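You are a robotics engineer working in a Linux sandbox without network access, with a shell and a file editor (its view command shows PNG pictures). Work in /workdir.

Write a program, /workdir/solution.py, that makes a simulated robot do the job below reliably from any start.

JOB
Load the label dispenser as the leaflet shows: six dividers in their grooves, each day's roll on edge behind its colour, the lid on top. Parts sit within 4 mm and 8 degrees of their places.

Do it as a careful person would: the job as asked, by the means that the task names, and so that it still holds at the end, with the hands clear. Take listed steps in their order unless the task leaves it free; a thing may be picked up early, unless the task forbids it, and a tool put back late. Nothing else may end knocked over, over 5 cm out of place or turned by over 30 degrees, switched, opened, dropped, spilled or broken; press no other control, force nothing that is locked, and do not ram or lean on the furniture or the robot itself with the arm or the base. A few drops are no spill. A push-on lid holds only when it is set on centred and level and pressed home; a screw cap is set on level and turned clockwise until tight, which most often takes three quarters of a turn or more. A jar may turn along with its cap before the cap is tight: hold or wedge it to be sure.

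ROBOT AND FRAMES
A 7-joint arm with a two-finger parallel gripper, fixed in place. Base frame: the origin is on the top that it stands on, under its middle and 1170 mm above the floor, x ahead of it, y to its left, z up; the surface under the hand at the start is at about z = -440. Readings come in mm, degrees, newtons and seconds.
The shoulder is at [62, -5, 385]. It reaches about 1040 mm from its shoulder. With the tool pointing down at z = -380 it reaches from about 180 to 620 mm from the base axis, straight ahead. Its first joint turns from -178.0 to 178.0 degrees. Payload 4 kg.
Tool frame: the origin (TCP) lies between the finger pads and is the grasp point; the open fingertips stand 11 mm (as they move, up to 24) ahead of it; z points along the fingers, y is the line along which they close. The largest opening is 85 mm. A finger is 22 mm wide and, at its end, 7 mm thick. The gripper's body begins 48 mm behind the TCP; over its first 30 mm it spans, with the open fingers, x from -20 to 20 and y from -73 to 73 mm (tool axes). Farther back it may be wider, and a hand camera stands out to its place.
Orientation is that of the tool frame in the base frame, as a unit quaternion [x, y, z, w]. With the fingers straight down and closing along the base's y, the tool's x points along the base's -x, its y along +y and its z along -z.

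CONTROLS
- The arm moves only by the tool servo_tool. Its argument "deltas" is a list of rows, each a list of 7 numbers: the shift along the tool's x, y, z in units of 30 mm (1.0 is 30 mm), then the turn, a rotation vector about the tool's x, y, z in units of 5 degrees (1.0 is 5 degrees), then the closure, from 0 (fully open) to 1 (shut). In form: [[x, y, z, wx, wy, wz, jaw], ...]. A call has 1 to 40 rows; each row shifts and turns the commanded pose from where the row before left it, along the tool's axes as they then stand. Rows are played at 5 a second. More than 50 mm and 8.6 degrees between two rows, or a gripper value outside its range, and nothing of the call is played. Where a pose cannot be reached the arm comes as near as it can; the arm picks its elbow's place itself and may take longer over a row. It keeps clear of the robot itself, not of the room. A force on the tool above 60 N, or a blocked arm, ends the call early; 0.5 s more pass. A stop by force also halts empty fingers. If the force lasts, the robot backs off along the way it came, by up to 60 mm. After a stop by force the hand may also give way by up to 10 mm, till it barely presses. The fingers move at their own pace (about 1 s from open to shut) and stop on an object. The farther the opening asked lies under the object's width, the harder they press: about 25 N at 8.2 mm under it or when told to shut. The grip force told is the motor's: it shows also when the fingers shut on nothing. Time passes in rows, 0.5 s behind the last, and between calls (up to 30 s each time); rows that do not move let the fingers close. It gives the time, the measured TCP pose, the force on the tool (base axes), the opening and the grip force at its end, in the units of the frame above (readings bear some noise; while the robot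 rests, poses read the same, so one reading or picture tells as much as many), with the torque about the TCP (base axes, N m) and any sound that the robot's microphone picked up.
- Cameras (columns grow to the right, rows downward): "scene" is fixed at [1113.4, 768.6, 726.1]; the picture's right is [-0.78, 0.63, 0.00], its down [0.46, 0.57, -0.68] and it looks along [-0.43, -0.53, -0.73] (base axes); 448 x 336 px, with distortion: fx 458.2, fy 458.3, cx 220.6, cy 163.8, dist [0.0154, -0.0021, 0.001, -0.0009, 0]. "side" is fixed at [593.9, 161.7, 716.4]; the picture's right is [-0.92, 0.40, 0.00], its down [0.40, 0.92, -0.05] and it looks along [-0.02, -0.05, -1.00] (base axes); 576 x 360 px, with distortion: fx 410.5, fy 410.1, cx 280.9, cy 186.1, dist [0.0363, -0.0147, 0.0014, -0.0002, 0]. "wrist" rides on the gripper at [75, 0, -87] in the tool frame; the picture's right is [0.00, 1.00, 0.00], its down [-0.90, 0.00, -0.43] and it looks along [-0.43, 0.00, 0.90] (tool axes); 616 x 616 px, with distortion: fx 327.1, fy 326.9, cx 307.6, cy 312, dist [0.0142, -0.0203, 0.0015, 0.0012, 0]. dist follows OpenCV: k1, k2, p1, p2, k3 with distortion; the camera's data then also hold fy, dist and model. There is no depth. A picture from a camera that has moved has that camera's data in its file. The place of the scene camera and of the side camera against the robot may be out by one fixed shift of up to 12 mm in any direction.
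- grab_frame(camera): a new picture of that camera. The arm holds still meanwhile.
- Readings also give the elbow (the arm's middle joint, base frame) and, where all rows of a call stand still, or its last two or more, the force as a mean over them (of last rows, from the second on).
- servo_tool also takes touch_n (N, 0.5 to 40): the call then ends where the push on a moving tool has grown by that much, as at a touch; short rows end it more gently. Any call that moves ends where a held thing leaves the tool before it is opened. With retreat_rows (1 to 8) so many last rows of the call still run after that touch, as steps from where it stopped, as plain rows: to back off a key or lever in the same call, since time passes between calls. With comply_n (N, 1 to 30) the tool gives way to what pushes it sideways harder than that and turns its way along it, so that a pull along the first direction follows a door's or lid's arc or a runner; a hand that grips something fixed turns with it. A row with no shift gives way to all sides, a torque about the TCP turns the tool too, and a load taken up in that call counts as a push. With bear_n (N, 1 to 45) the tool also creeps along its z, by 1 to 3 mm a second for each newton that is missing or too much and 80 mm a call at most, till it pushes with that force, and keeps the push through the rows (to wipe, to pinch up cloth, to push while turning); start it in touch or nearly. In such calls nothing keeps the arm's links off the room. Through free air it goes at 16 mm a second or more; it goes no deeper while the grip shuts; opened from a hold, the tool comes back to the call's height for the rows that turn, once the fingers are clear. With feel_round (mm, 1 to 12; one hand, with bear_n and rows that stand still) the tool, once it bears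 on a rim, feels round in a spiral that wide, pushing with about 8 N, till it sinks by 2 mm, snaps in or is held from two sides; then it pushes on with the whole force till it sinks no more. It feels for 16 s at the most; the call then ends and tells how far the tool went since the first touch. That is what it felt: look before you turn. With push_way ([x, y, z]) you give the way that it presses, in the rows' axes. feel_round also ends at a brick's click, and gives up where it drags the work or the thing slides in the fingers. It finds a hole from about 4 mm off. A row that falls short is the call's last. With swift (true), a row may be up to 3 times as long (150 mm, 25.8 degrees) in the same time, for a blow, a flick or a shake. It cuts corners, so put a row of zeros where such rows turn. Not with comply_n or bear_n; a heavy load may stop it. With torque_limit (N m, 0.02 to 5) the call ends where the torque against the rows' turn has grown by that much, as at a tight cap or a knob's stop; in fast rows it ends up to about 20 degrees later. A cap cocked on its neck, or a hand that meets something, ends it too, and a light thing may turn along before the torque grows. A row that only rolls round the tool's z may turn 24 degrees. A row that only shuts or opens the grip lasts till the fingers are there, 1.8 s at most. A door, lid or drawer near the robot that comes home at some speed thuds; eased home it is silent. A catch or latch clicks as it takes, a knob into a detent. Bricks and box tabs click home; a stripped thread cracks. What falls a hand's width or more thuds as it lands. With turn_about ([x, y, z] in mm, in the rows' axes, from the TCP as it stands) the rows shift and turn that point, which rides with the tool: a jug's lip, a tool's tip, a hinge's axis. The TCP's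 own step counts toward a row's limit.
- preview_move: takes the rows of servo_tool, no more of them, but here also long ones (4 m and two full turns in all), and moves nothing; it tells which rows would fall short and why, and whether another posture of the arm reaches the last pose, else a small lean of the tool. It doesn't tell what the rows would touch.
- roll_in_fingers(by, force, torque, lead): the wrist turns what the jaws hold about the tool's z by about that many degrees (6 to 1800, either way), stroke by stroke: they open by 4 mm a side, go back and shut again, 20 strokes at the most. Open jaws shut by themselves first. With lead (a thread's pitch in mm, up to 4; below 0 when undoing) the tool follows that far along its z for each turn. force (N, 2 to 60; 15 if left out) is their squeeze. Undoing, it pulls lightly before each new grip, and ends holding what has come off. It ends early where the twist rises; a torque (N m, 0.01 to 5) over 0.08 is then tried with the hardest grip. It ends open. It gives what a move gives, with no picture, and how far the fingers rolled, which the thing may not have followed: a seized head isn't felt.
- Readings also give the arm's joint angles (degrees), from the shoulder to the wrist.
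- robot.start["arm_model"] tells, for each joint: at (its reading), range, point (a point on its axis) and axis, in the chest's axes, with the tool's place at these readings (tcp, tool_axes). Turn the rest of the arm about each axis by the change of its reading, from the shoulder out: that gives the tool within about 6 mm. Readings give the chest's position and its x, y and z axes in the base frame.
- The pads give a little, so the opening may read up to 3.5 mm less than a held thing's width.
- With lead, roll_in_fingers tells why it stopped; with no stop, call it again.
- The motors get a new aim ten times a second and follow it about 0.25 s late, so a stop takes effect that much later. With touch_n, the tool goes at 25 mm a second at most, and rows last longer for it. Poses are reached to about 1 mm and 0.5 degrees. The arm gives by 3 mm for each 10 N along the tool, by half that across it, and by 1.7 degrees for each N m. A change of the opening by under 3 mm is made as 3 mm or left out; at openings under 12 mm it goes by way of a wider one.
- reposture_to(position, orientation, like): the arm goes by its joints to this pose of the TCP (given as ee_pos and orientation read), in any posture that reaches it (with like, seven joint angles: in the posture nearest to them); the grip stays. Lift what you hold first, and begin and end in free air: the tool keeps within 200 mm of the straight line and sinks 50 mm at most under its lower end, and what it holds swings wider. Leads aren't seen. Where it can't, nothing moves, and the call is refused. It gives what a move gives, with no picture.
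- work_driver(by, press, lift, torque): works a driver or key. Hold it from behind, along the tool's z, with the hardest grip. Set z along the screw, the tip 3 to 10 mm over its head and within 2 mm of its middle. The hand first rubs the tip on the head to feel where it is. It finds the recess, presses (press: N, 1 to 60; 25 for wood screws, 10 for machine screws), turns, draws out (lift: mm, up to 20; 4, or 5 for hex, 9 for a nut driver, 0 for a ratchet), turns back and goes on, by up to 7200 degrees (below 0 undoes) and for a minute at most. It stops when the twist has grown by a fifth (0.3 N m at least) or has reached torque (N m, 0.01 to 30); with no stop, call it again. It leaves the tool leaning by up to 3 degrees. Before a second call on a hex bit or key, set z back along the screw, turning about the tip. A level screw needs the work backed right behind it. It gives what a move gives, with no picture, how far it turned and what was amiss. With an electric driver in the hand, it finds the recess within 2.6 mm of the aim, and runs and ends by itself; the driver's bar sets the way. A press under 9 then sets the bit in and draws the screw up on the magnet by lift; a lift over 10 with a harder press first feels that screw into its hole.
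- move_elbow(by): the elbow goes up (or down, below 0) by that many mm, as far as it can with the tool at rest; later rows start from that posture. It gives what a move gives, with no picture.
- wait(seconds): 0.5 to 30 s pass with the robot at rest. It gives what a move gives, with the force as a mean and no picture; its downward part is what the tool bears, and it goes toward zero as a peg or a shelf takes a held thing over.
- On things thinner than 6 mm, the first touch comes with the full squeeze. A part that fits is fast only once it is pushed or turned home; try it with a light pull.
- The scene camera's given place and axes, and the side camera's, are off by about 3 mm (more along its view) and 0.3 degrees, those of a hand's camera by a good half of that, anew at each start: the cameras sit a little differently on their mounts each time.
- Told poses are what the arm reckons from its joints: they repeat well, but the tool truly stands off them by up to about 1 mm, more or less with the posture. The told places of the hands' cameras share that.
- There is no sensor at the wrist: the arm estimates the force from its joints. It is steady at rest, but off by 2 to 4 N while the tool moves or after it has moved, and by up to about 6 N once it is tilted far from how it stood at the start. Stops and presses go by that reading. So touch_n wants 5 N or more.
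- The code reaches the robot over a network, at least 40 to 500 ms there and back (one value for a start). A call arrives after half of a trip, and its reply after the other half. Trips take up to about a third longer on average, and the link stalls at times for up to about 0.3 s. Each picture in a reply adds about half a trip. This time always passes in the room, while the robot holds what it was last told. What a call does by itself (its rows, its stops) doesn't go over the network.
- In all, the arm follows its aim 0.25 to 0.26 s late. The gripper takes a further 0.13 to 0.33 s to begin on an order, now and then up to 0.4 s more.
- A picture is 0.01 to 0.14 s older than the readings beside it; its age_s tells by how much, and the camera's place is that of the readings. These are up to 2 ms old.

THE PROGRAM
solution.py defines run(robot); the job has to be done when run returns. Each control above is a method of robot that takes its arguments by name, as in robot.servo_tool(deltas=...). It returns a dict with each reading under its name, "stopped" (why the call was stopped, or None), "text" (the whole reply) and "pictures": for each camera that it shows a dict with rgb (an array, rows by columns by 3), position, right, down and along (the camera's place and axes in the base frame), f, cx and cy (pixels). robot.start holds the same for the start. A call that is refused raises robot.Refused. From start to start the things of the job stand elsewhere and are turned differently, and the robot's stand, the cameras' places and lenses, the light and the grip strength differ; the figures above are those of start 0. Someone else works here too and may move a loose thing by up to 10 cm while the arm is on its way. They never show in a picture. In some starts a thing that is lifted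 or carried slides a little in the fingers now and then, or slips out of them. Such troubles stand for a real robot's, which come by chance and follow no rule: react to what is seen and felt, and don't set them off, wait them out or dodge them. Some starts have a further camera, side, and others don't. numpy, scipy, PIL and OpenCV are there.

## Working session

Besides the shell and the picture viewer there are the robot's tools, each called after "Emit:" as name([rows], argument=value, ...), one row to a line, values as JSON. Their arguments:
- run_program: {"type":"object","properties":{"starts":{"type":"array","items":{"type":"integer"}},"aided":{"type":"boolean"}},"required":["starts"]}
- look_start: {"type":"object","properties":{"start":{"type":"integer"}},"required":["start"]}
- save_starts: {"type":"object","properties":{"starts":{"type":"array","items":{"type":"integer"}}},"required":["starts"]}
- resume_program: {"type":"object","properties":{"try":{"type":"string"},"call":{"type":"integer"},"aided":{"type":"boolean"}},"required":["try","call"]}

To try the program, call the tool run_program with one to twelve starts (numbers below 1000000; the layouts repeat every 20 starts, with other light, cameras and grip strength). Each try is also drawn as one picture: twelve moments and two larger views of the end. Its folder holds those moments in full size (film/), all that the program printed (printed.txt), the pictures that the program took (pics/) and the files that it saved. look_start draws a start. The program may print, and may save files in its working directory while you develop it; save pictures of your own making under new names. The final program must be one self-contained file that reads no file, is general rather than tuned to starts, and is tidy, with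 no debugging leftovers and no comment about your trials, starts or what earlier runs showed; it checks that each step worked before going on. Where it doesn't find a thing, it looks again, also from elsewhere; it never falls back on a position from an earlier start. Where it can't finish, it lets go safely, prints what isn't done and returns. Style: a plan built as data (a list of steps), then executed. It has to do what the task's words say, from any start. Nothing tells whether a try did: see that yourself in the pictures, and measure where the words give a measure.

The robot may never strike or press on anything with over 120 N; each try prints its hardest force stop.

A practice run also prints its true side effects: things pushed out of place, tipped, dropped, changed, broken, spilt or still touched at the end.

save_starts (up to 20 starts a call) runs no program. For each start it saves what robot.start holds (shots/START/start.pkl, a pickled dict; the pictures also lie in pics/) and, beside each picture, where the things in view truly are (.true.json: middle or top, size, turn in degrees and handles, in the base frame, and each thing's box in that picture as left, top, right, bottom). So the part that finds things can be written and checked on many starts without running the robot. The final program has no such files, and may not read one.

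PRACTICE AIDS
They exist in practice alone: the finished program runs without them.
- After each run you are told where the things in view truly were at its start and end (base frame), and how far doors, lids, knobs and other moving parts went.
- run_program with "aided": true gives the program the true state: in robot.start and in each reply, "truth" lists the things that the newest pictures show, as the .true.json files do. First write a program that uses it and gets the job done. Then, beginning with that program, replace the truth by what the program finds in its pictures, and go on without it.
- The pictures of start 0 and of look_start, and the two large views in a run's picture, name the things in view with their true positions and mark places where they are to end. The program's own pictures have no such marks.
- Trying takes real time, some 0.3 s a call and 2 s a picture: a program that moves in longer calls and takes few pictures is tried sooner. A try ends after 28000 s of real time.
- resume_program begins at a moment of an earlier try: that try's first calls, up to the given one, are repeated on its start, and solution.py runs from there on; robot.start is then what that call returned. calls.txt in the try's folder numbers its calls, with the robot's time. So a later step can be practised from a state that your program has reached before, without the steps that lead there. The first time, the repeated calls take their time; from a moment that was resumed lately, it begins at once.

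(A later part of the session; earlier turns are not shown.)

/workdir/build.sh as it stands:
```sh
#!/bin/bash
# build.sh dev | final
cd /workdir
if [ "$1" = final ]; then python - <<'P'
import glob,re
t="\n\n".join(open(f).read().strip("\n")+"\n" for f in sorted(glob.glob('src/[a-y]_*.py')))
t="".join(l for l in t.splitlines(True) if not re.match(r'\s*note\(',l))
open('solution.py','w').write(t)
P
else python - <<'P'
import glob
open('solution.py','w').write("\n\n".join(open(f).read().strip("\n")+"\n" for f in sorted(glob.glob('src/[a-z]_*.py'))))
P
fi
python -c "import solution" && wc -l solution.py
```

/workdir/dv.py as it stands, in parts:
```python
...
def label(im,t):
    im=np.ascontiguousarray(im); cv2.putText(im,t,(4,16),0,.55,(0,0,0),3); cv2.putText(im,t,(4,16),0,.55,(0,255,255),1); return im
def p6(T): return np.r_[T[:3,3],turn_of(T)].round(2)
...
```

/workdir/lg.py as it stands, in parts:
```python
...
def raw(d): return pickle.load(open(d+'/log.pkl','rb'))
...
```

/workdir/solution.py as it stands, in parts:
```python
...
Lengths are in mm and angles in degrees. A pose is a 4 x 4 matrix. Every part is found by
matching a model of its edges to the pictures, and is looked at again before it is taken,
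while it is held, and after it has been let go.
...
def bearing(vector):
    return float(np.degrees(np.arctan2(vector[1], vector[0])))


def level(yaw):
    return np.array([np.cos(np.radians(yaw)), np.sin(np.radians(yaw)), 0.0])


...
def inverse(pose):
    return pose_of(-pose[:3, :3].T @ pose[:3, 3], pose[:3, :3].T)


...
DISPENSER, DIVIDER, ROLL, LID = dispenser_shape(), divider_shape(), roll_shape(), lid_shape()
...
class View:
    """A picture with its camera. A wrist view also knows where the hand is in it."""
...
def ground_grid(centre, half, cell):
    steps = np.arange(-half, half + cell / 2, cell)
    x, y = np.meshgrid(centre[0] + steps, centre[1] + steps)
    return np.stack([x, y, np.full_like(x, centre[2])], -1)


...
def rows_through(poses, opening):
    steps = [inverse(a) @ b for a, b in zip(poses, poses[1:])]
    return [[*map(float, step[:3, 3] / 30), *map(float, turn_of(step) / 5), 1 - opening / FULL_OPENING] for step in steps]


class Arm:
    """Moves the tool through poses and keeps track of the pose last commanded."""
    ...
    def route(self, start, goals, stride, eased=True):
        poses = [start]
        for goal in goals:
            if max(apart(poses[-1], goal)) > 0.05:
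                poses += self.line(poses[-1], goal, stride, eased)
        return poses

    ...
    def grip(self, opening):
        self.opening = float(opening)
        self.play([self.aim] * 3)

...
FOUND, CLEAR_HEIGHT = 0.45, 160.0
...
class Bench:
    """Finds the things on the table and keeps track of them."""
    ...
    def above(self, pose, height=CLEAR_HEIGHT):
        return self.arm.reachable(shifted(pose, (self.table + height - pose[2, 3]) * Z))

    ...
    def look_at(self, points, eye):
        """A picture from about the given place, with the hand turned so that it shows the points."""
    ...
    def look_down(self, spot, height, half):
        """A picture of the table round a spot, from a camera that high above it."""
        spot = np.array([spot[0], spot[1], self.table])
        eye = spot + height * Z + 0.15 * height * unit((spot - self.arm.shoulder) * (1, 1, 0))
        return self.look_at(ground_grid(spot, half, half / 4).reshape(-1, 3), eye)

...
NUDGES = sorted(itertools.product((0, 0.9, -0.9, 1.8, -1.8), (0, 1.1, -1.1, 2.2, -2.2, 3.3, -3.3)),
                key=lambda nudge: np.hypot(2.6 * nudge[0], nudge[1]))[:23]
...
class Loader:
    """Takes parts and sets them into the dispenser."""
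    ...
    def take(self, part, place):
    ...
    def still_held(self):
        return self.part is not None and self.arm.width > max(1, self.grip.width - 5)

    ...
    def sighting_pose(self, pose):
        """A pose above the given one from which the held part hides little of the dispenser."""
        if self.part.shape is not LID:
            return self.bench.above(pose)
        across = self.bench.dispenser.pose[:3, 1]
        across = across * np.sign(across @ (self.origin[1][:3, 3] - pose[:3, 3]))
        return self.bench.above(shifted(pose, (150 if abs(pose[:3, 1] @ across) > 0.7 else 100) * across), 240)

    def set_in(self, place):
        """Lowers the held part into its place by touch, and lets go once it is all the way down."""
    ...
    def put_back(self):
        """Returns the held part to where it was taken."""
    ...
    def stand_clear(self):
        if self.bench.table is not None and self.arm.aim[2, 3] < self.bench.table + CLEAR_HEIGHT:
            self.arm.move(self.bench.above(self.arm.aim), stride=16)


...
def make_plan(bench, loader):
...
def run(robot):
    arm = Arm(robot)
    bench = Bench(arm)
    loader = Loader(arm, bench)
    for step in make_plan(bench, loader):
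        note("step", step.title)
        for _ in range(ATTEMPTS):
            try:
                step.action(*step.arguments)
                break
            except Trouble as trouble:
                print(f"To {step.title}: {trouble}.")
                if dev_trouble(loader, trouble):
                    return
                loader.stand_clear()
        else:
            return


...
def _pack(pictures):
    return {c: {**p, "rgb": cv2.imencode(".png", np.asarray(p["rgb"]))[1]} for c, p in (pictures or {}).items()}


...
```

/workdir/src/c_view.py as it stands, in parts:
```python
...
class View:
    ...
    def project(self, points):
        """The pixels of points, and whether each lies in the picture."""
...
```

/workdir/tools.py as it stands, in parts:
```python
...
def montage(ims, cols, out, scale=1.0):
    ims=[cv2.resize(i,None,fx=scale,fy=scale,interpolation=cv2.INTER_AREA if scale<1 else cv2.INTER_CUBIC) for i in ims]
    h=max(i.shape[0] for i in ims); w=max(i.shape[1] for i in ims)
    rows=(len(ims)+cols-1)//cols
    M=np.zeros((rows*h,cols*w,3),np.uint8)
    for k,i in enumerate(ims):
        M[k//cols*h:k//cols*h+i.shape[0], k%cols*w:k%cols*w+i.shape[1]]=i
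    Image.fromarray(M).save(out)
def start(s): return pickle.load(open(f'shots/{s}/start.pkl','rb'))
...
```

View /workdir/v/a.png

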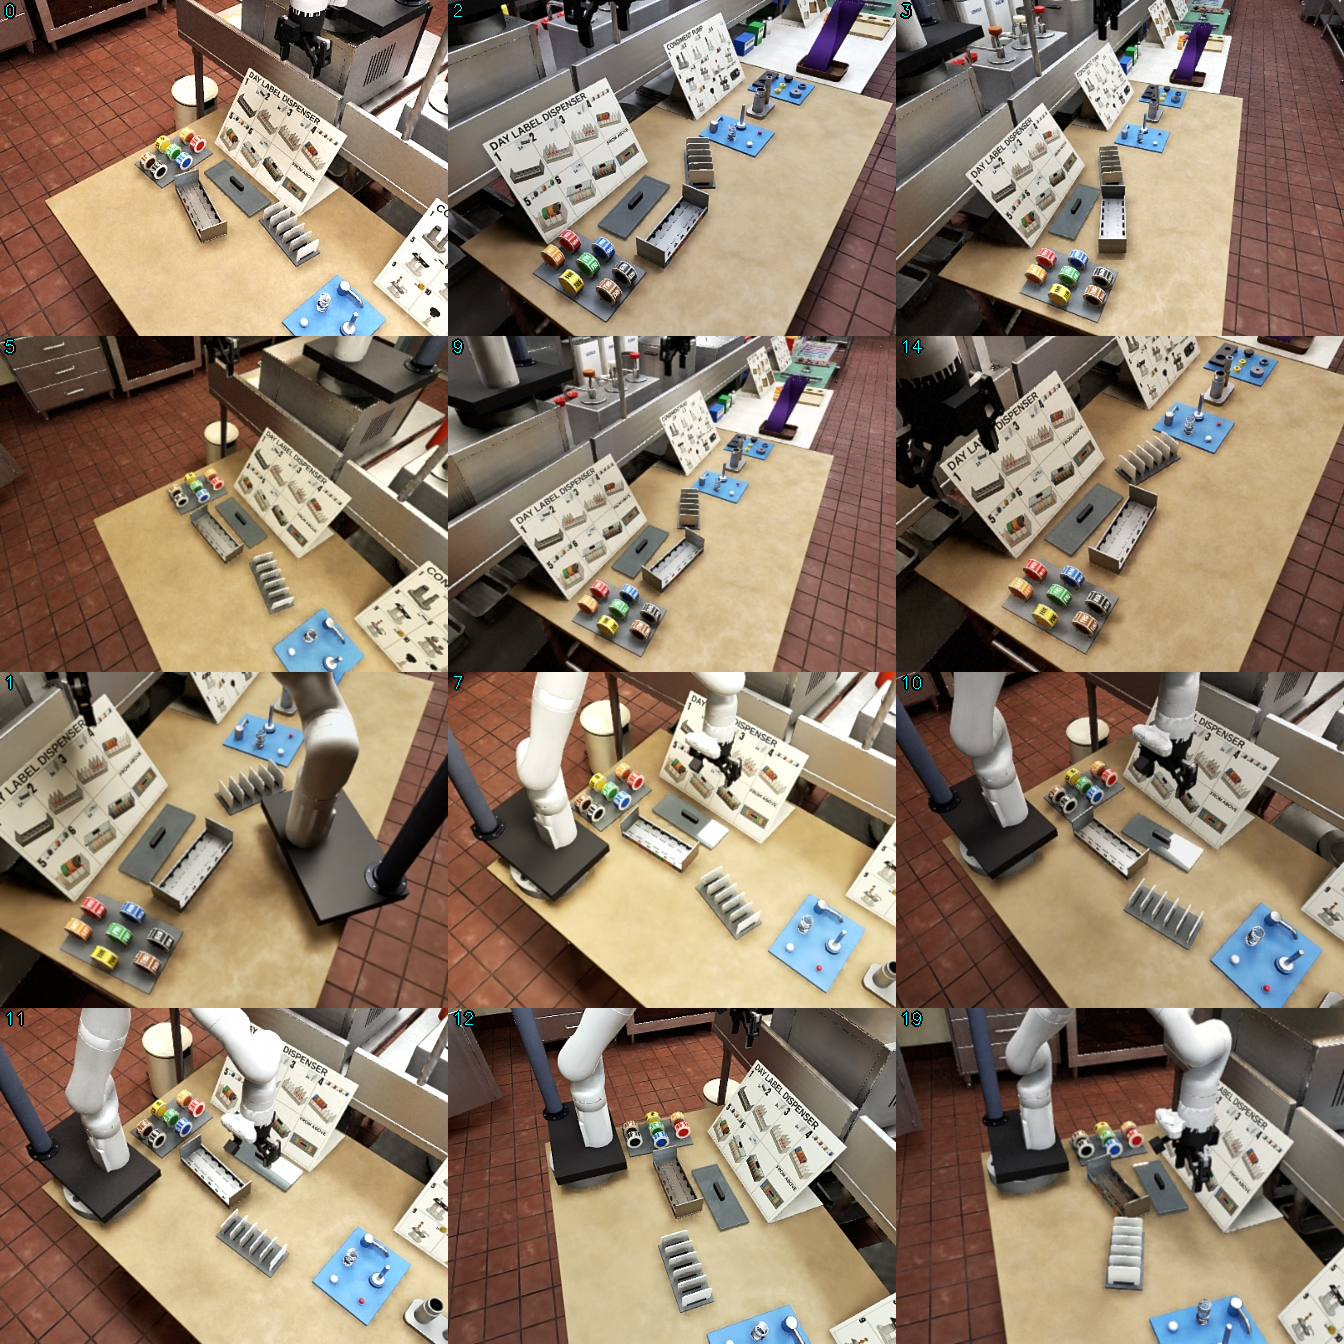

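View /workdir/runs/010_start23/film.png

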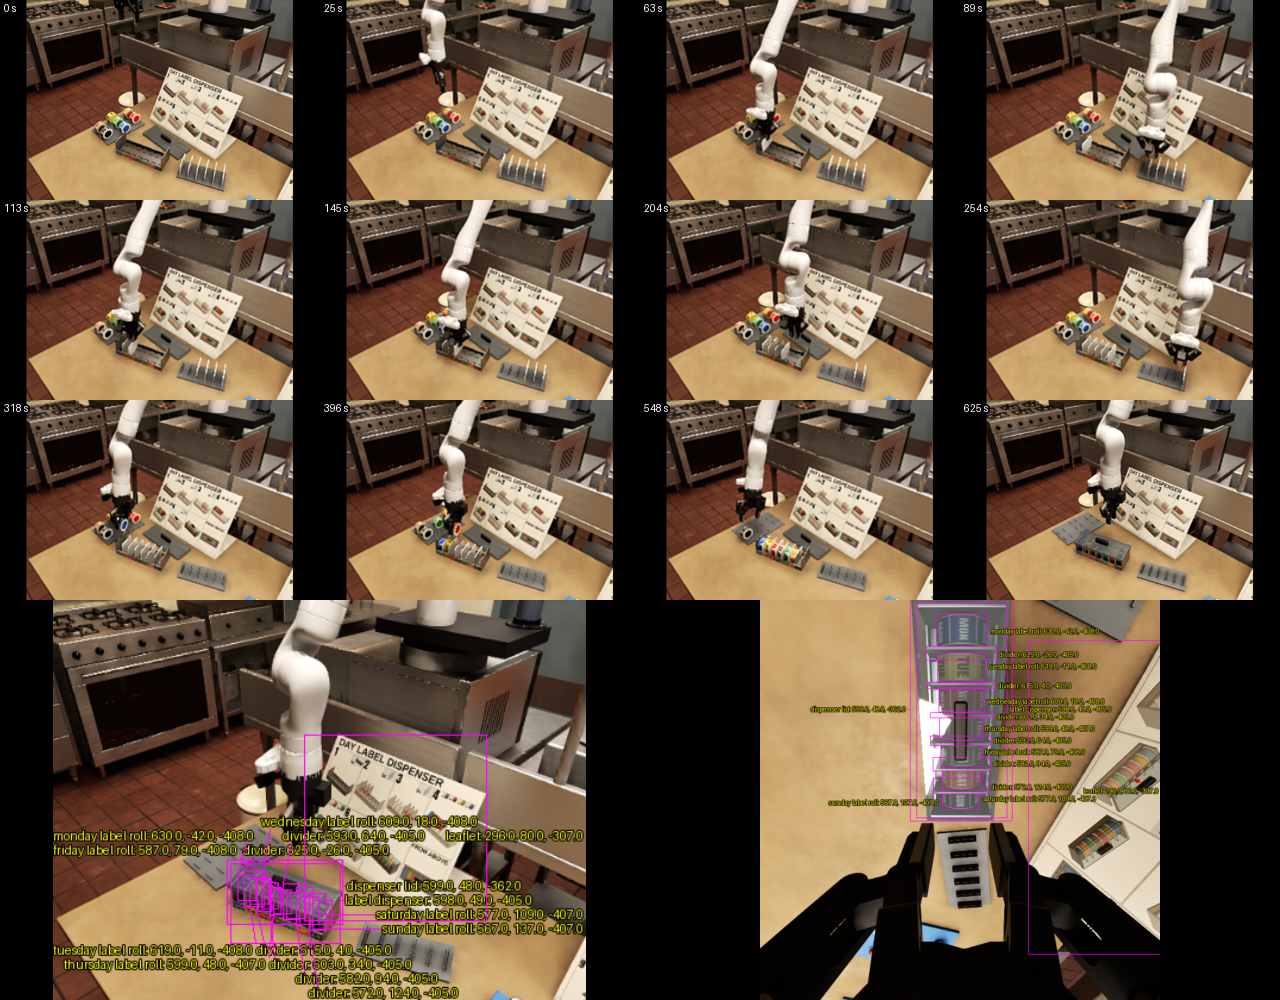

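```bash
cd /workdir && df -h . | tail -1 && mkdir -p old/src2 && cp src/*.py old/src2/ && ./build.sh dev && cat >> solution.py <<'E'


def _drop(loader, place, rnd):
    arm, bench, part = loader.arm, loader.bench, loader.part
    goal = loader.sighting_pose(bench.dispenser.pose @ place @ inverse(loader.held))
    height = max(goal[2, 3] - bench.table, CLEAR_HEIGHT)
    poses = arm.route(arm.aim, [bench.above(arm.aim, height), bench.above(goal, height), goal, goal], 36)
    poses += poses[-1:] * 3
    k = int(rnd.integers(0, len(poses) - 3))
    rows = rows_through(poses, 0)[:k] + rows_through(poses, loader.grip.width + 7)[k:k + 3]
    arm.state = arm.robot.servo_tool(deltas=rows[:40])
    arm.aim = arm.pose
    arm.opening = 85.0
    bench.known.remove(part)
    loader.part = None
    return k, len(poses)


def run(robot):
    arm = Arm(robot)
    bench = Bench(arm)
    loader = Loader(arm, bench)
    rnd = np.random.default_rng(int(np.asarray(robot.start["pictures"]["wrist"]["rgb"]).sum()))
    data = []
    del NUDGES[5:]
    last = {}
    def view(camera="wrist"):
        r = robot.grab_frame(camera=camera)
        last["r"] = r
        picture = r["pictures"][camera]
        return View(picture, arm.mount, max(arm.width, 0)) if camera == "wrist" else View(picture)
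    arm.view = view
    def load(part, place):
        loader.take(part, place)
        if rnd.random() < 0.5 or part.shape is LID:
            k = _drop(loader, place, rnd)
            spot = arm.aim[:3, 3] * (1, 1, 0) + bench.table * Z
            at = arm.aim
            loader.stand_clear()
            shots = []
            bench.look_down(spot, 400, 200)
            shots.append(last["r"])
            out = bearing(spot - arm.shoulder)
            for a in (90, 0, -90):
                bench.look_at(ground_grid(spot, 80, 20).reshape(-1, 3), spot + 280 * Z + 150 * level(out + a))
                shots.append(last["r"])
            data.append(dict(part=part.name, k=k, at=at, mount=arm.mount, table=bench.table, shoulder=arm.shoulder,
                             known=[(t.name, t.pose) for t in bench.known], truth=[s["truth"] for s in shots],
                             pics=_pack({i: s["pictures"]["wrist"] for i, s in enumerate(shots)})))
        else:
            loader.set_in(place)
    loader.load = load
    try:
        for step in make_plan(bench, loader):
            for _ in range(2):
                try:
                    step.action(*step.arguments)
                    break
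                except Trouble as trouble:
                    print(f"To {step.title}: {trouble}.")
                    if loader.part is not None and not loader.still_held():
                        loader.part = None
                    if loader.part is not None:
                        loader.put_back()
                    loader.stand_clear()
    except Exception:
        print(_tb.format_exc()[-700:])
    _pickle.dump(data, open("drops.pkl", "wb"))


def note(*a):
    pass
E
python -c "import solution"
```

```text
/dev/vda        252G  3.5G   78G   5% /
1276 solution.py
```

Emit:
run_program(starts=[0,7,3,12,9,11], aided=true)

```text
start 0: the program ran to its end; ended at 673 s after 331 calls; force stops 0; side effects: none; picture: runs/011_start0/film.png
truly, at the start (base frame, mm): label dispenser middle [612.0, 56.0, -405.0], turned 75.0 degrees; divider middle [450.0, 219.0, -404.0], turned 82.0 degrees; divider middle [455.0, 252.0, -404.0], turned 82.0 degrees; divider middle [459.0, 284.0, -404.0], turned 82.0 degrees; divider middle [464.0, 317.0, -404.0], turned 82.0 degrees; divider middle [468.0, 350.0, -404.0], turned 82.0 degrees; divider middle [473.0, 382.0, -404.0], turned 82.0 degrees; monday label roll middle [540.0, -125.0, -406.0], turned 5.0 degrees; tuesday label roll middle [549.0, -237.0, -406.0], turned 5.0 degrees; wednesday label roll middle [455.0, -161.0, -406.0], turned 5.0 degrees; thursday label roll middle [635.0, -202.0, -406.0], turned 5.0 degrees; friday label roll middle [545.0, -181.0, -406.0], turned 5.0 degrees; saturday label roll middle [459.0, -216.0, -406.0], turned 5.0 degrees; sunday label roll middle [630.0, -146.0, -406.0], turned 5.0 degrees; dispenser lid middle [462.0, 58.0, -422.0], turned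 89.0 degrees
truly, at the end (base frame, mm): label dispenser middle [612.0, 56.0, -405.0], turned 75.0 degrees; divider middle [575.0, -34.0, -397.0], turned 70.0 degrees; divider middle [599.0, 10.0, -405.0], turned 75.0 degrees; divider middle [467.0, 281.0, -404.0], turned 82.0 degrees; divider middle [471.0, 286.0, -404.0], turned 81.0 degrees; divider middle [624.0, 103.0, -405.0], turned 74.0 degrees; divider middle [634.0, 133.0, -405.0], turned 75.0 degrees; monday label roll middle [621.0, -120.0, -407.0], turned -176.0 degrees; tuesday label roll middle [595.0, -5.0, -407.0], turned -15.0 degrees; wednesday label roll middle [603.0, 25.0, -408.0], turned -15.0 degrees; thursday label roll middle [612.0, 56.0, -407.0], turned 164.0 degrees; friday label roll middle [620.0, 87.0, -407.0], turned -16.0 degrees; saturday label roll middle [628.0, 117.0, -408.0], turned -15.0 degrees; sunday label roll middle [637.0, 149.0, -408.0], turned 165.0 degrees; dispenser lid middle [459.0, 29.0, -422.0], turned 91.0 degrees; leaflet middle [292.0, 60.0, -307.0], turned 90.0 degrees
To stand divider 6 in its groove: the divider does not go in.
To put the lid on: the lid has been moved.

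start 7: the program ran to its end; ended at 543 s after 301 calls; force stops 0; side effects: dl thursday on the floor; dl sunday on the floor; dl thursday was dropped, not set down; dl monday was dropped, not set down; dl saturday was dropped, not set down; picture: runs/011_start7/film.png
truly, at the start (base frame, mm): label dispenser middle [260.0, -195.0, 35.0], turned -87.0 degrees; divider middle [252.0, -393.0, 36.0], turned -107.0 degrees; divider middle [242.0, -424.0, 36.0], turned -107.0 degrees; divider middle [232.0, -456.0, 36.0], turned -107.0 degrees; divider middle [223.0, -487.0, 36.0], turned -107.0 degrees; divider middle [213.0, -519.0, 36.0], turned -107.0 degrees; divider middle [203.0, -551.0, 36.0], turned -107.0 degrees; monday label roll middle [298.0, -9.0, 34.0], turned 177.0 degrees; tuesday label roll middle [303.0, 103.0, 34.0], turned 177.0 degrees; wednesday label roll middle [387.0, 15.0, 34.0], turned 177.0 degrees; thursday label roll middle [214.0, 79.0, 34.0], turned 177.0 degrees; friday label roll middle [300.0, 47.0, 34.0], turned 177.0 degrees; saturday label roll middle [390.0, 71.0, 34.0], turned 177.0 degrees; sunday label roll middle [211.0, 23.0, 34.0], turned 177.0 degrees; dispenser lid middle [389.0, -210.0, 18.0], turned -90.0 degrees; leaflet middle [562.0, -225.0, 133.0], turned -92.0 degrees
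truly, at the end (base frame, mm): label dispenser middle [258.0, -171.0, 35.0], turned -87.0 degrees; divider middle [254.0, -91.0, 35.0], turned -87.0 degrees; divider middle [256.0, -122.0, 35.0], turned -87.0 degrees; divider middle [226.0, -329.0, 2.0], turned -88.0 degrees; divider middle [231.0, -422.0, 21.0], turned -107.0 degrees; divider middle [224.0, -473.0, 20.0], turned -145.0 degrees; divider middle [204.0, -551.0, 36.0], turned -107.0 degrees; monday label roll middle [282.0, -38.0, 35.0], turned 103.0 degrees; tuesday label roll middle [257.0, -140.0, 33.0], turned 1.0 degrees; wednesday label roll middle [258.0, -166.0, 33.0], turned 2.0 degrees; thursday label roll middle [-281.0, -715.0, -717.0], turned -53.0 degrees; friday label roll middle [260.0, -203.0, 32.0], turned 3.0 degrees; saturday label roll middle [331.0, -81.0, 28.0], turned 12.0 degrees; sunday label roll middle [-726.0, -2173.0, -702.0], turned -103.0 degrees; dispenser lid middle [389.0, -212.0, 18.0], turned -90.0 degrees; divider holder middle [227.0, -472.0, 9.0], turned -107.0 degrees
To stand the Thursday roll in its bay: the dispenser has been moved.

start 3: the program ran to its end; ended at 563 s after 283 calls; force stops 0; side effects: dl tuesday on the floor; picture: runs/011_start3/film.png
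truly, at the start (base frame, mm): label dispenser middle [599.0, 49.0, -405.0], turned 109.0 degrees; divider middle [533.0, 225.0, -404.0], turned 115.0 degrees; divider middle [518.0, 255.0, -404.0], turned 115.0 degrees; divider middle [504.0, 285.0, -404.0], turned 115.0 degrees; divider middle [490.0, 314.0, -404.0], turned 115.0 degrees; divider middle [476.0, 344.0, -404.0], turned 115.0 degrees; divider middle [462.0, 374.0, -404.0], turned 115.0 degrees; monday label roll middle [559.0, -134.0, -406.0], turned -1.0 degrees; tuesday label roll middle [557.0, -246.0, -406.0], turned -1.0 degrees; wednesday label roll middle [470.0, -161.0, -406.0], turned -1.0 degrees; thursday label roll middle [645.0, -219.0, -406.0], turned -1.0 degrees; friday label roll middle [558.0, -190.0, -406.0], turned -1.0 degrees; saturday label roll middle [469.0, -217.0, -406.0], turned -1.0 degrees; sunday label roll middle [646.0, -163.0, -406.0], turned -1.0 degrees; dispenser lid middle [461.0, 60.0, -422.0], turned 90.0 degrees
truly, at the end (base frame, mm): label dispenser middle [596.0, 48.0, -405.0], turned 111.0 degrees; divider middle [624.0, -27.0, -405.0], turned 111.0 degrees; divider middle [519.0, 253.0, -404.0], turned 116.0 degrees; divider middle [603.0, 33.0, -405.0], turned 111.0 degrees; divider middle [591.0, 63.0, -405.0], turned 111.0 degrees; divider middle [497.0, 295.0, -420.0], turned -89.0 degrees; divider middle [568.0, 123.0, -405.0], turned 111.0 degrees; monday label roll middle [630.0, -41.0, -407.0], turned 20.0 degrees; tuesday label roll middle [1912.0, 2372.0, -1142.0], turned 72.0 degrees; wednesday label roll middle [607.0, 18.0, -407.0], turned 20.0 degrees; thursday label roll middle [631.0, -76.0, -413.0], turned -161.0 degrees; friday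 label roll middle [558.0, -191.0, -406.0], turned -2.0 degrees; saturday label roll middle [515.0, -217.0, -406.0], turned 179.0 degrees; sunday label roll middle [563.0, 137.0, -407.0], turned 20.0 degrees; dispenser lid middle [471.0, 3.0, -419.0], turned 103.0 degrees; leaflet middle [294.0, 80.0, -307.0], turned 91.0 degrees

start 12: the program ran to its end; ended at 732 s after 418 calls; force stops 0; side effects: none; picture: runs/011_start12/film.png
truly, at the start (base frame, mm): label dispenser middle [259.0, -193.0, 35.0], turned -89.0 degrees; divider middle [188.0, -388.0, 36.0], turned -90.0 degrees; divider middle [188.0, -421.0, 36.0], turned -90.0 degrees; divider middle [188.0, -454.0, 36.0], turned -90.0 degrees; divider middle [188.0, -487.0, 36.0], turned -90.0 degrees; divider middle [188.0, -520.0, 36.0], turned -90.0 degrees; divider middle [188.0, -553.0, 36.0], turned -90.0 degrees; monday label roll middle [265.0, -7.0, 34.0], turned 178.0 degrees; tuesday label roll middle [269.0, 105.0, 34.0], turned 178.0 degrees; wednesday label roll middle [354.0, 18.0, 34.0], turned 178.0 degrees; thursday label roll middle [180.0, 80.0, 34.0], turned 178.0 degrees; friday label roll middle [267.0, 49.0, 34.0], turned 178.0 degrees; saturday label roll middle [356.0, 74.0, 34.0], turned 178.0 degrees; sunday label roll middle [178.0, 24.0, 34.0], turned 178.0 degrees; dispenser lid middle [372.0, -270.0, 18.0], turned -90.0 degrees; leaflet middle [557.0, -194.0, 133.0], turned -87.0 degrees
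truly, at the end (base frame, mm): label dispenser middle [259.0, -191.0, 35.0], turned -89.0 degrees; divider middle [186.0, -387.0, 36.0], turned -89.0 degrees; divider middle [258.0, -143.0, 35.0], turned -89.0 degrees; divider middle [260.0, -175.0, 35.0], turned -89.0 degrees; divider middle [254.0, -219.0, 26.0], turned 63.0 degrees; divider middle [187.0, -519.0, 36.0], turned -89.0 degrees; divider middle [190.0, -552.0, 36.0], turned -89.0 degrees; monday label roll middle [258.0, -96.0, 33.0], turned -179.0 degrees; tuesday label roll middle [206.0, 44.0, 34.0], turned -89.0 degrees; wednesday label roll middle [259.0, -158.0, 32.0], turned 1.0 degrees; thursday label roll middle [165.0, -10.0, 34.0], turned -4.0 degrees; friday label roll middle [263.0, 50.0, 34.0], turned 178.0 degrees; saturday label roll middle [352.0, 71.0, 33.0], turned -2.0 degrees; sunday label roll middle [167.0, 24.0, 36.0], turned 25.0 degrees; dispenser lid middle [369.0, -270.0, 18.0], turned -90.0 degrees; divider holder middle [188.0, -469.0, 9.0], turned -89.0 degrees
To stand divider 5 in its groove: the divider does not go in.
To stand divider 5 in its groove: the divider does not go in.
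To stand divider 6 in its groove: the dispenser had to be looked for.
To stand divider 6 in its groove: the dispenser had to be looked for.
To stand the Thursday roll in its bay: the Thursday roll does not go in.
To stand the Friday roll in its bay: the fingers met something above the Friday roll.
To stand the Friday roll in its bay: the fingers met something above the Friday roll.
To stand the Sunday roll in its bay: the fingers met something above the Sunday roll.
To stand the Sunday roll in its bay: the fingers met something above the Sunday roll.

start 9: the program ran to its end; ended at 589 s after 314 calls; force stops 0; side effects: dl thursday on the floor; picture: runs/011_start9/film.png
truly, at the start (base frame, mm): label dispenser middle [593.0, 62.0, -405.0], turned 79.0 degrees; divider middle [552.0, 252.0, -404.0], turned 116.0 degrees; divider middle [537.0, 281.0, -404.0], turned 116.0 degrees; divider middle [523.0, 311.0, -404.0], turned 116.0 degrees; divider middle [508.0, 340.0, -404.0], turned 116.0 degrees; divider middle [494.0, 370.0, -404.0], turned 116.0 degrees; divider middle [479.0, 400.0, -404.0], turned 116.0 degrees; monday label roll middle [542.0, -127.0, -406.0], turned 3.0 degrees; tuesday label roll middle [548.0, -238.0, -406.0], turned 3.0 degrees; wednesday label roll middle [456.0, -160.0, -406.0], turned 3.0 degrees; thursday label roll middle [635.0, -205.0, -406.0], turned 3.0 degrees; friday label roll middle [545.0, -183.0, -406.0], turned 3.0 degrees; saturday label roll middle [459.0, -216.0, -406.0], turned 3.0 degrees; sunday label roll middle [631.0, -149.0, -406.0], turned 3.0 degrees; dispenser lid middle [461.0, 60.0, -422.0], turned 90.0 degrees
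truly, at the end (base frame, mm): label dispenser middle [593.0, 62.0, -405.0], turned 79.0 degrees; divider middle [586.0, 62.0, -413.0], turned -69.0 degrees; divider middle [563.0, 195.0, -410.0], turned 129.0 degrees; divider middle [600.0, 113.0, -415.0], turned 62.0 degrees; divider middle [507.0, 340.0, -404.0], turned 116.0 degrees; divider middle [433.0, 346.0, -429.0], turned -154.0 degrees; divider middle [607.0, 153.0, -397.0], turned 95.0 degrees; monday label roll middle [575.0, -34.0, -408.0], turned -10.0 degrees; tuesday label roll middle [579.0, -9.0, -408.0], turned -10.0 degrees; wednesday label roll middle [584.0, 16.0, -407.0], turned -9.0 degrees; thursday label roll middle [2660.0, -4.0, -1143.0], turned -1.0 degrees; friday label roll middle [607.0, 121.0, -401.0], turned -128.0 degrees; saturday label roll middle [459.0, -216.0, -407.0], turned -176.0 degrees; sunday label roll middle [544.0, -191.0, -417.0], turned 112.0 degrees; dispenser lid middle [453.0, 89.0, -422.0], turned 85.0 degrees; leaflet middle [286.0, -8.0, -307.0], turned 88.0 degrees
truly, parts that move: syrup pump slides from 0 (shut) to 35 (open) mm: -0 at the start, -0 to -0 on the way, -0 at the end
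To stand divider 4 in its groove: the divider does not go in.

start 11: the program ran to its end; ended at 598 s after 338 calls; force stops 0; side effects: dl saturday was dropped, not set down; dl monday was dropped, not set down; dl thursday was dropped, not set down; picture: runs/011_start11/film.png
truly, at the start (base frame, mm): label dispenser middle [253.0, -215.0, 35.0], turned -96.0 degrees; divider middle [154.0, -363.0, 36.0], turned -87.0 degrees; divider middle [156.0, -396.0, 36.0], turned -87.0 degrees; divider middle [158.0, -429.0, 36.0], turned -87.0 degrees; divider middle [159.0, -462.0, 36.0], turned -87.0 degrees; divider middle [161.0, -495.0, 36.0], turned -87.0 degrees; divider middle [163.0, -528.0, 36.0], turned -87.0 degrees; monday label roll middle [307.0, -29.0, 34.0], turned 179.0 degrees; tuesday label roll middle [309.0, 83.0, 34.0], turned 179.0 degrees; wednesday label roll middle [396.0, -2.0, 34.0], turned 179.0 degrees; thursday label roll middle [221.0, 56.0, 34.0], turned 179.0 degrees; friday label roll middle [308.0, 27.0, 34.0], turned 179.0 degrees; saturday label roll middle [397.0, 54.0, 34.0], turned 179.0 degrees; sunday label roll middle [220.0, 0.0, 34.0], turned 179.0 degrees; dispenser lid middle [395.0, -289.0, 18.0], turned -88.0 degrees; divider holder middle [158.0, -446.0, 9.0], turned -87.0 degrees
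truly, at the end (base frame, mm): label dispenser middle [255.0, -216.0, 35.0], turned -95.0 degrees; divider middle [166.0, -204.0, 2.0], turned 134.0 degrees; divider middle [259.0, -168.0, 35.0], turned -94.0 degrees; divider middle [256.0, -207.0, 43.0], turned -95.0 degrees; divider middle [159.0, -459.0, 36.0], turned -87.0 degrees; divider middle [161.0, -490.0, 36.0], turned -87.0 degrees; divider middle [167.0, -497.0, 36.0], turned -87.0 degrees; monday label roll middle [261.0, -152.0, 32.0], turned 175.0 degrees; tuesday label roll middle [443.0, -149.0, 27.0], turned 0.0 degrees; wednesday label roll middle [369.0, -233.0, 27.0], turned 77.0 degrees; thursday label roll middle [29.0, -132.0, 27.0], turned -23.0 degrees; friday label roll middle [386.0, -130.0, 27.0], turned -11.0 degrees; saturday label roll middle [321.0, -193.0, 25.0], turned 117.0 degrees; sunday label roll middle [247.0, -312.0, 32.0], turned -5.0 degrees; dispenser lid middle [402.0, -292.0, 18.0], turned -89.0 degrees; divider holder middle [158.0, -443.0, 9.0], turned -87.0 degrees
To stand the Tuesday roll in its bay: the Tuesday roll does not go in.
```

```bash
cd /workdir && cat > q3.py <<'E'
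from lg import *
for d in sorted(glob.glob('runs/00[6-9]*')+glob.glob('runs/010*')):
    try: L=raw(d)
    except Exception as e: print(d,'x'); continue
    out=[];k=-1;last=0
    for e in L:
        if e[0]=='note' and e[2][0]=='gripped': k+=1; last=0
        if e[0]=='note' and e[2][0]=='held':
            M=[a for a in e[2] if isinstance(a,np.ndarray) and a.shape==(4,4)]
            M=M[2] if len(M)>2 else M[0]
            if abs(np.linalg.norm(M[:3,3])-last)>2: out.append((k,e[2][1][:3],p6(M).round(0).astype(int).tolist())); last=np.linalg.norm(M[:3,3])
    print(d[5:],k+1,out[:9])
    del L
E
python q3.py
```

```text
006_start0 0 []
006_start12 0 []
006_start5 0 []
006_start7 0 []
007_start1 17 [(3, 'div', [0, 1, -4, 1, 0, 0]), (5, 'div', [0, 1, -10, 0, 0, 0]), (5, 'div', [0, -1, -25, -2, 0, 0]), (7, 'Tue', [0, 0, -3, 0, 0, 0])]
007_start8 19 [(1, 'div', [0, -1, 2, 0, 0, 0])]
008_start14 14 [(6, 'Mon', [1, 0, -2, 0, 0, 0])]
008_start19 15 []
008_start22 14 []
008_start31 28 [(10, 'Mon', [1, 0, -3, 0, 0, 0]), (11, 'Mon', [1, 0, -2, 0, 0, 0]), (20, 'Wed', [1, 0, -2, 0, 0, 0]), (21, 'Wed', [1, 0, -2, 0, 0, 0]), (22, 'Wed', [0, 0, -2, 0, 0, 0])]
runs/009_start19 x
010_start23 14 [(0, 'div', [0, 0, -12, 0, 0, 0]), (3, 'div', [0, 1, -6, 0, 0, 0])]
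010_start25 14 [(5, 'div', [0, -2, -8, -3, 0, 0]), (5, 'div', [0, 0, 0, 0, 0, 0]), (10, 'Fri', [0, 0, -2, 0, -1, 0]), (13, 'lid', [0, 0, -5, 0, 0, 0])]
010_start26 14 [(5, 'div', [0, -1, -2, 0, 0, 0])]
010_start30 14 []
010_start32 5 []
010_start36 14 []
010_start38 14 [(8, 'Wed', [0, 0, -3, 0, 0, 0])]
010_start41 14 [(11, 'Sat', [1, 0, -3, 0, 0, 0])]
```

```bash
cd /workdir && cat > dr.py <<'E'
from dv import *
def drops(pat='011*'):
    for d in sorted(glob.glob('runs/'+pat)):
        for i,D in enumerate(pickle.load(open(d+'/drops.pkl','rb'))):
            for p in D['pics'].values(): p['rgb']=cv2.imdecode(p['rgb'],1)
            D['views']=[View(p,D['mount']) for p in D['pics'].values()]
            D['id']=f"{d.split('start')[1]}.{i}"
            yield D
if __name__=='__main__':
    A=[];B=[]
    for D in drops():
        v=D['views'][0]; c=v.project(np.array([[*D['at'][:2,3],D['table']+20]]))[0][0].astype(int)
        im=np.pad(v.rgb.astype(np.uint8),((110,110),(110,110),(0,0)))[c[1]:c[1]+220,c[0]:c[0]+220]
        (A if D['part']=='divider' else B).append(label(im,f"{D['id']} {D['part'][:3]} {D['k'][0]}/{D['k'][1]}"))
    montage(A,6,'v/a.png',1.0); montage(B,6,'v/b.png',1.0)
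E
python dr.py
```

```text
(no output)
```

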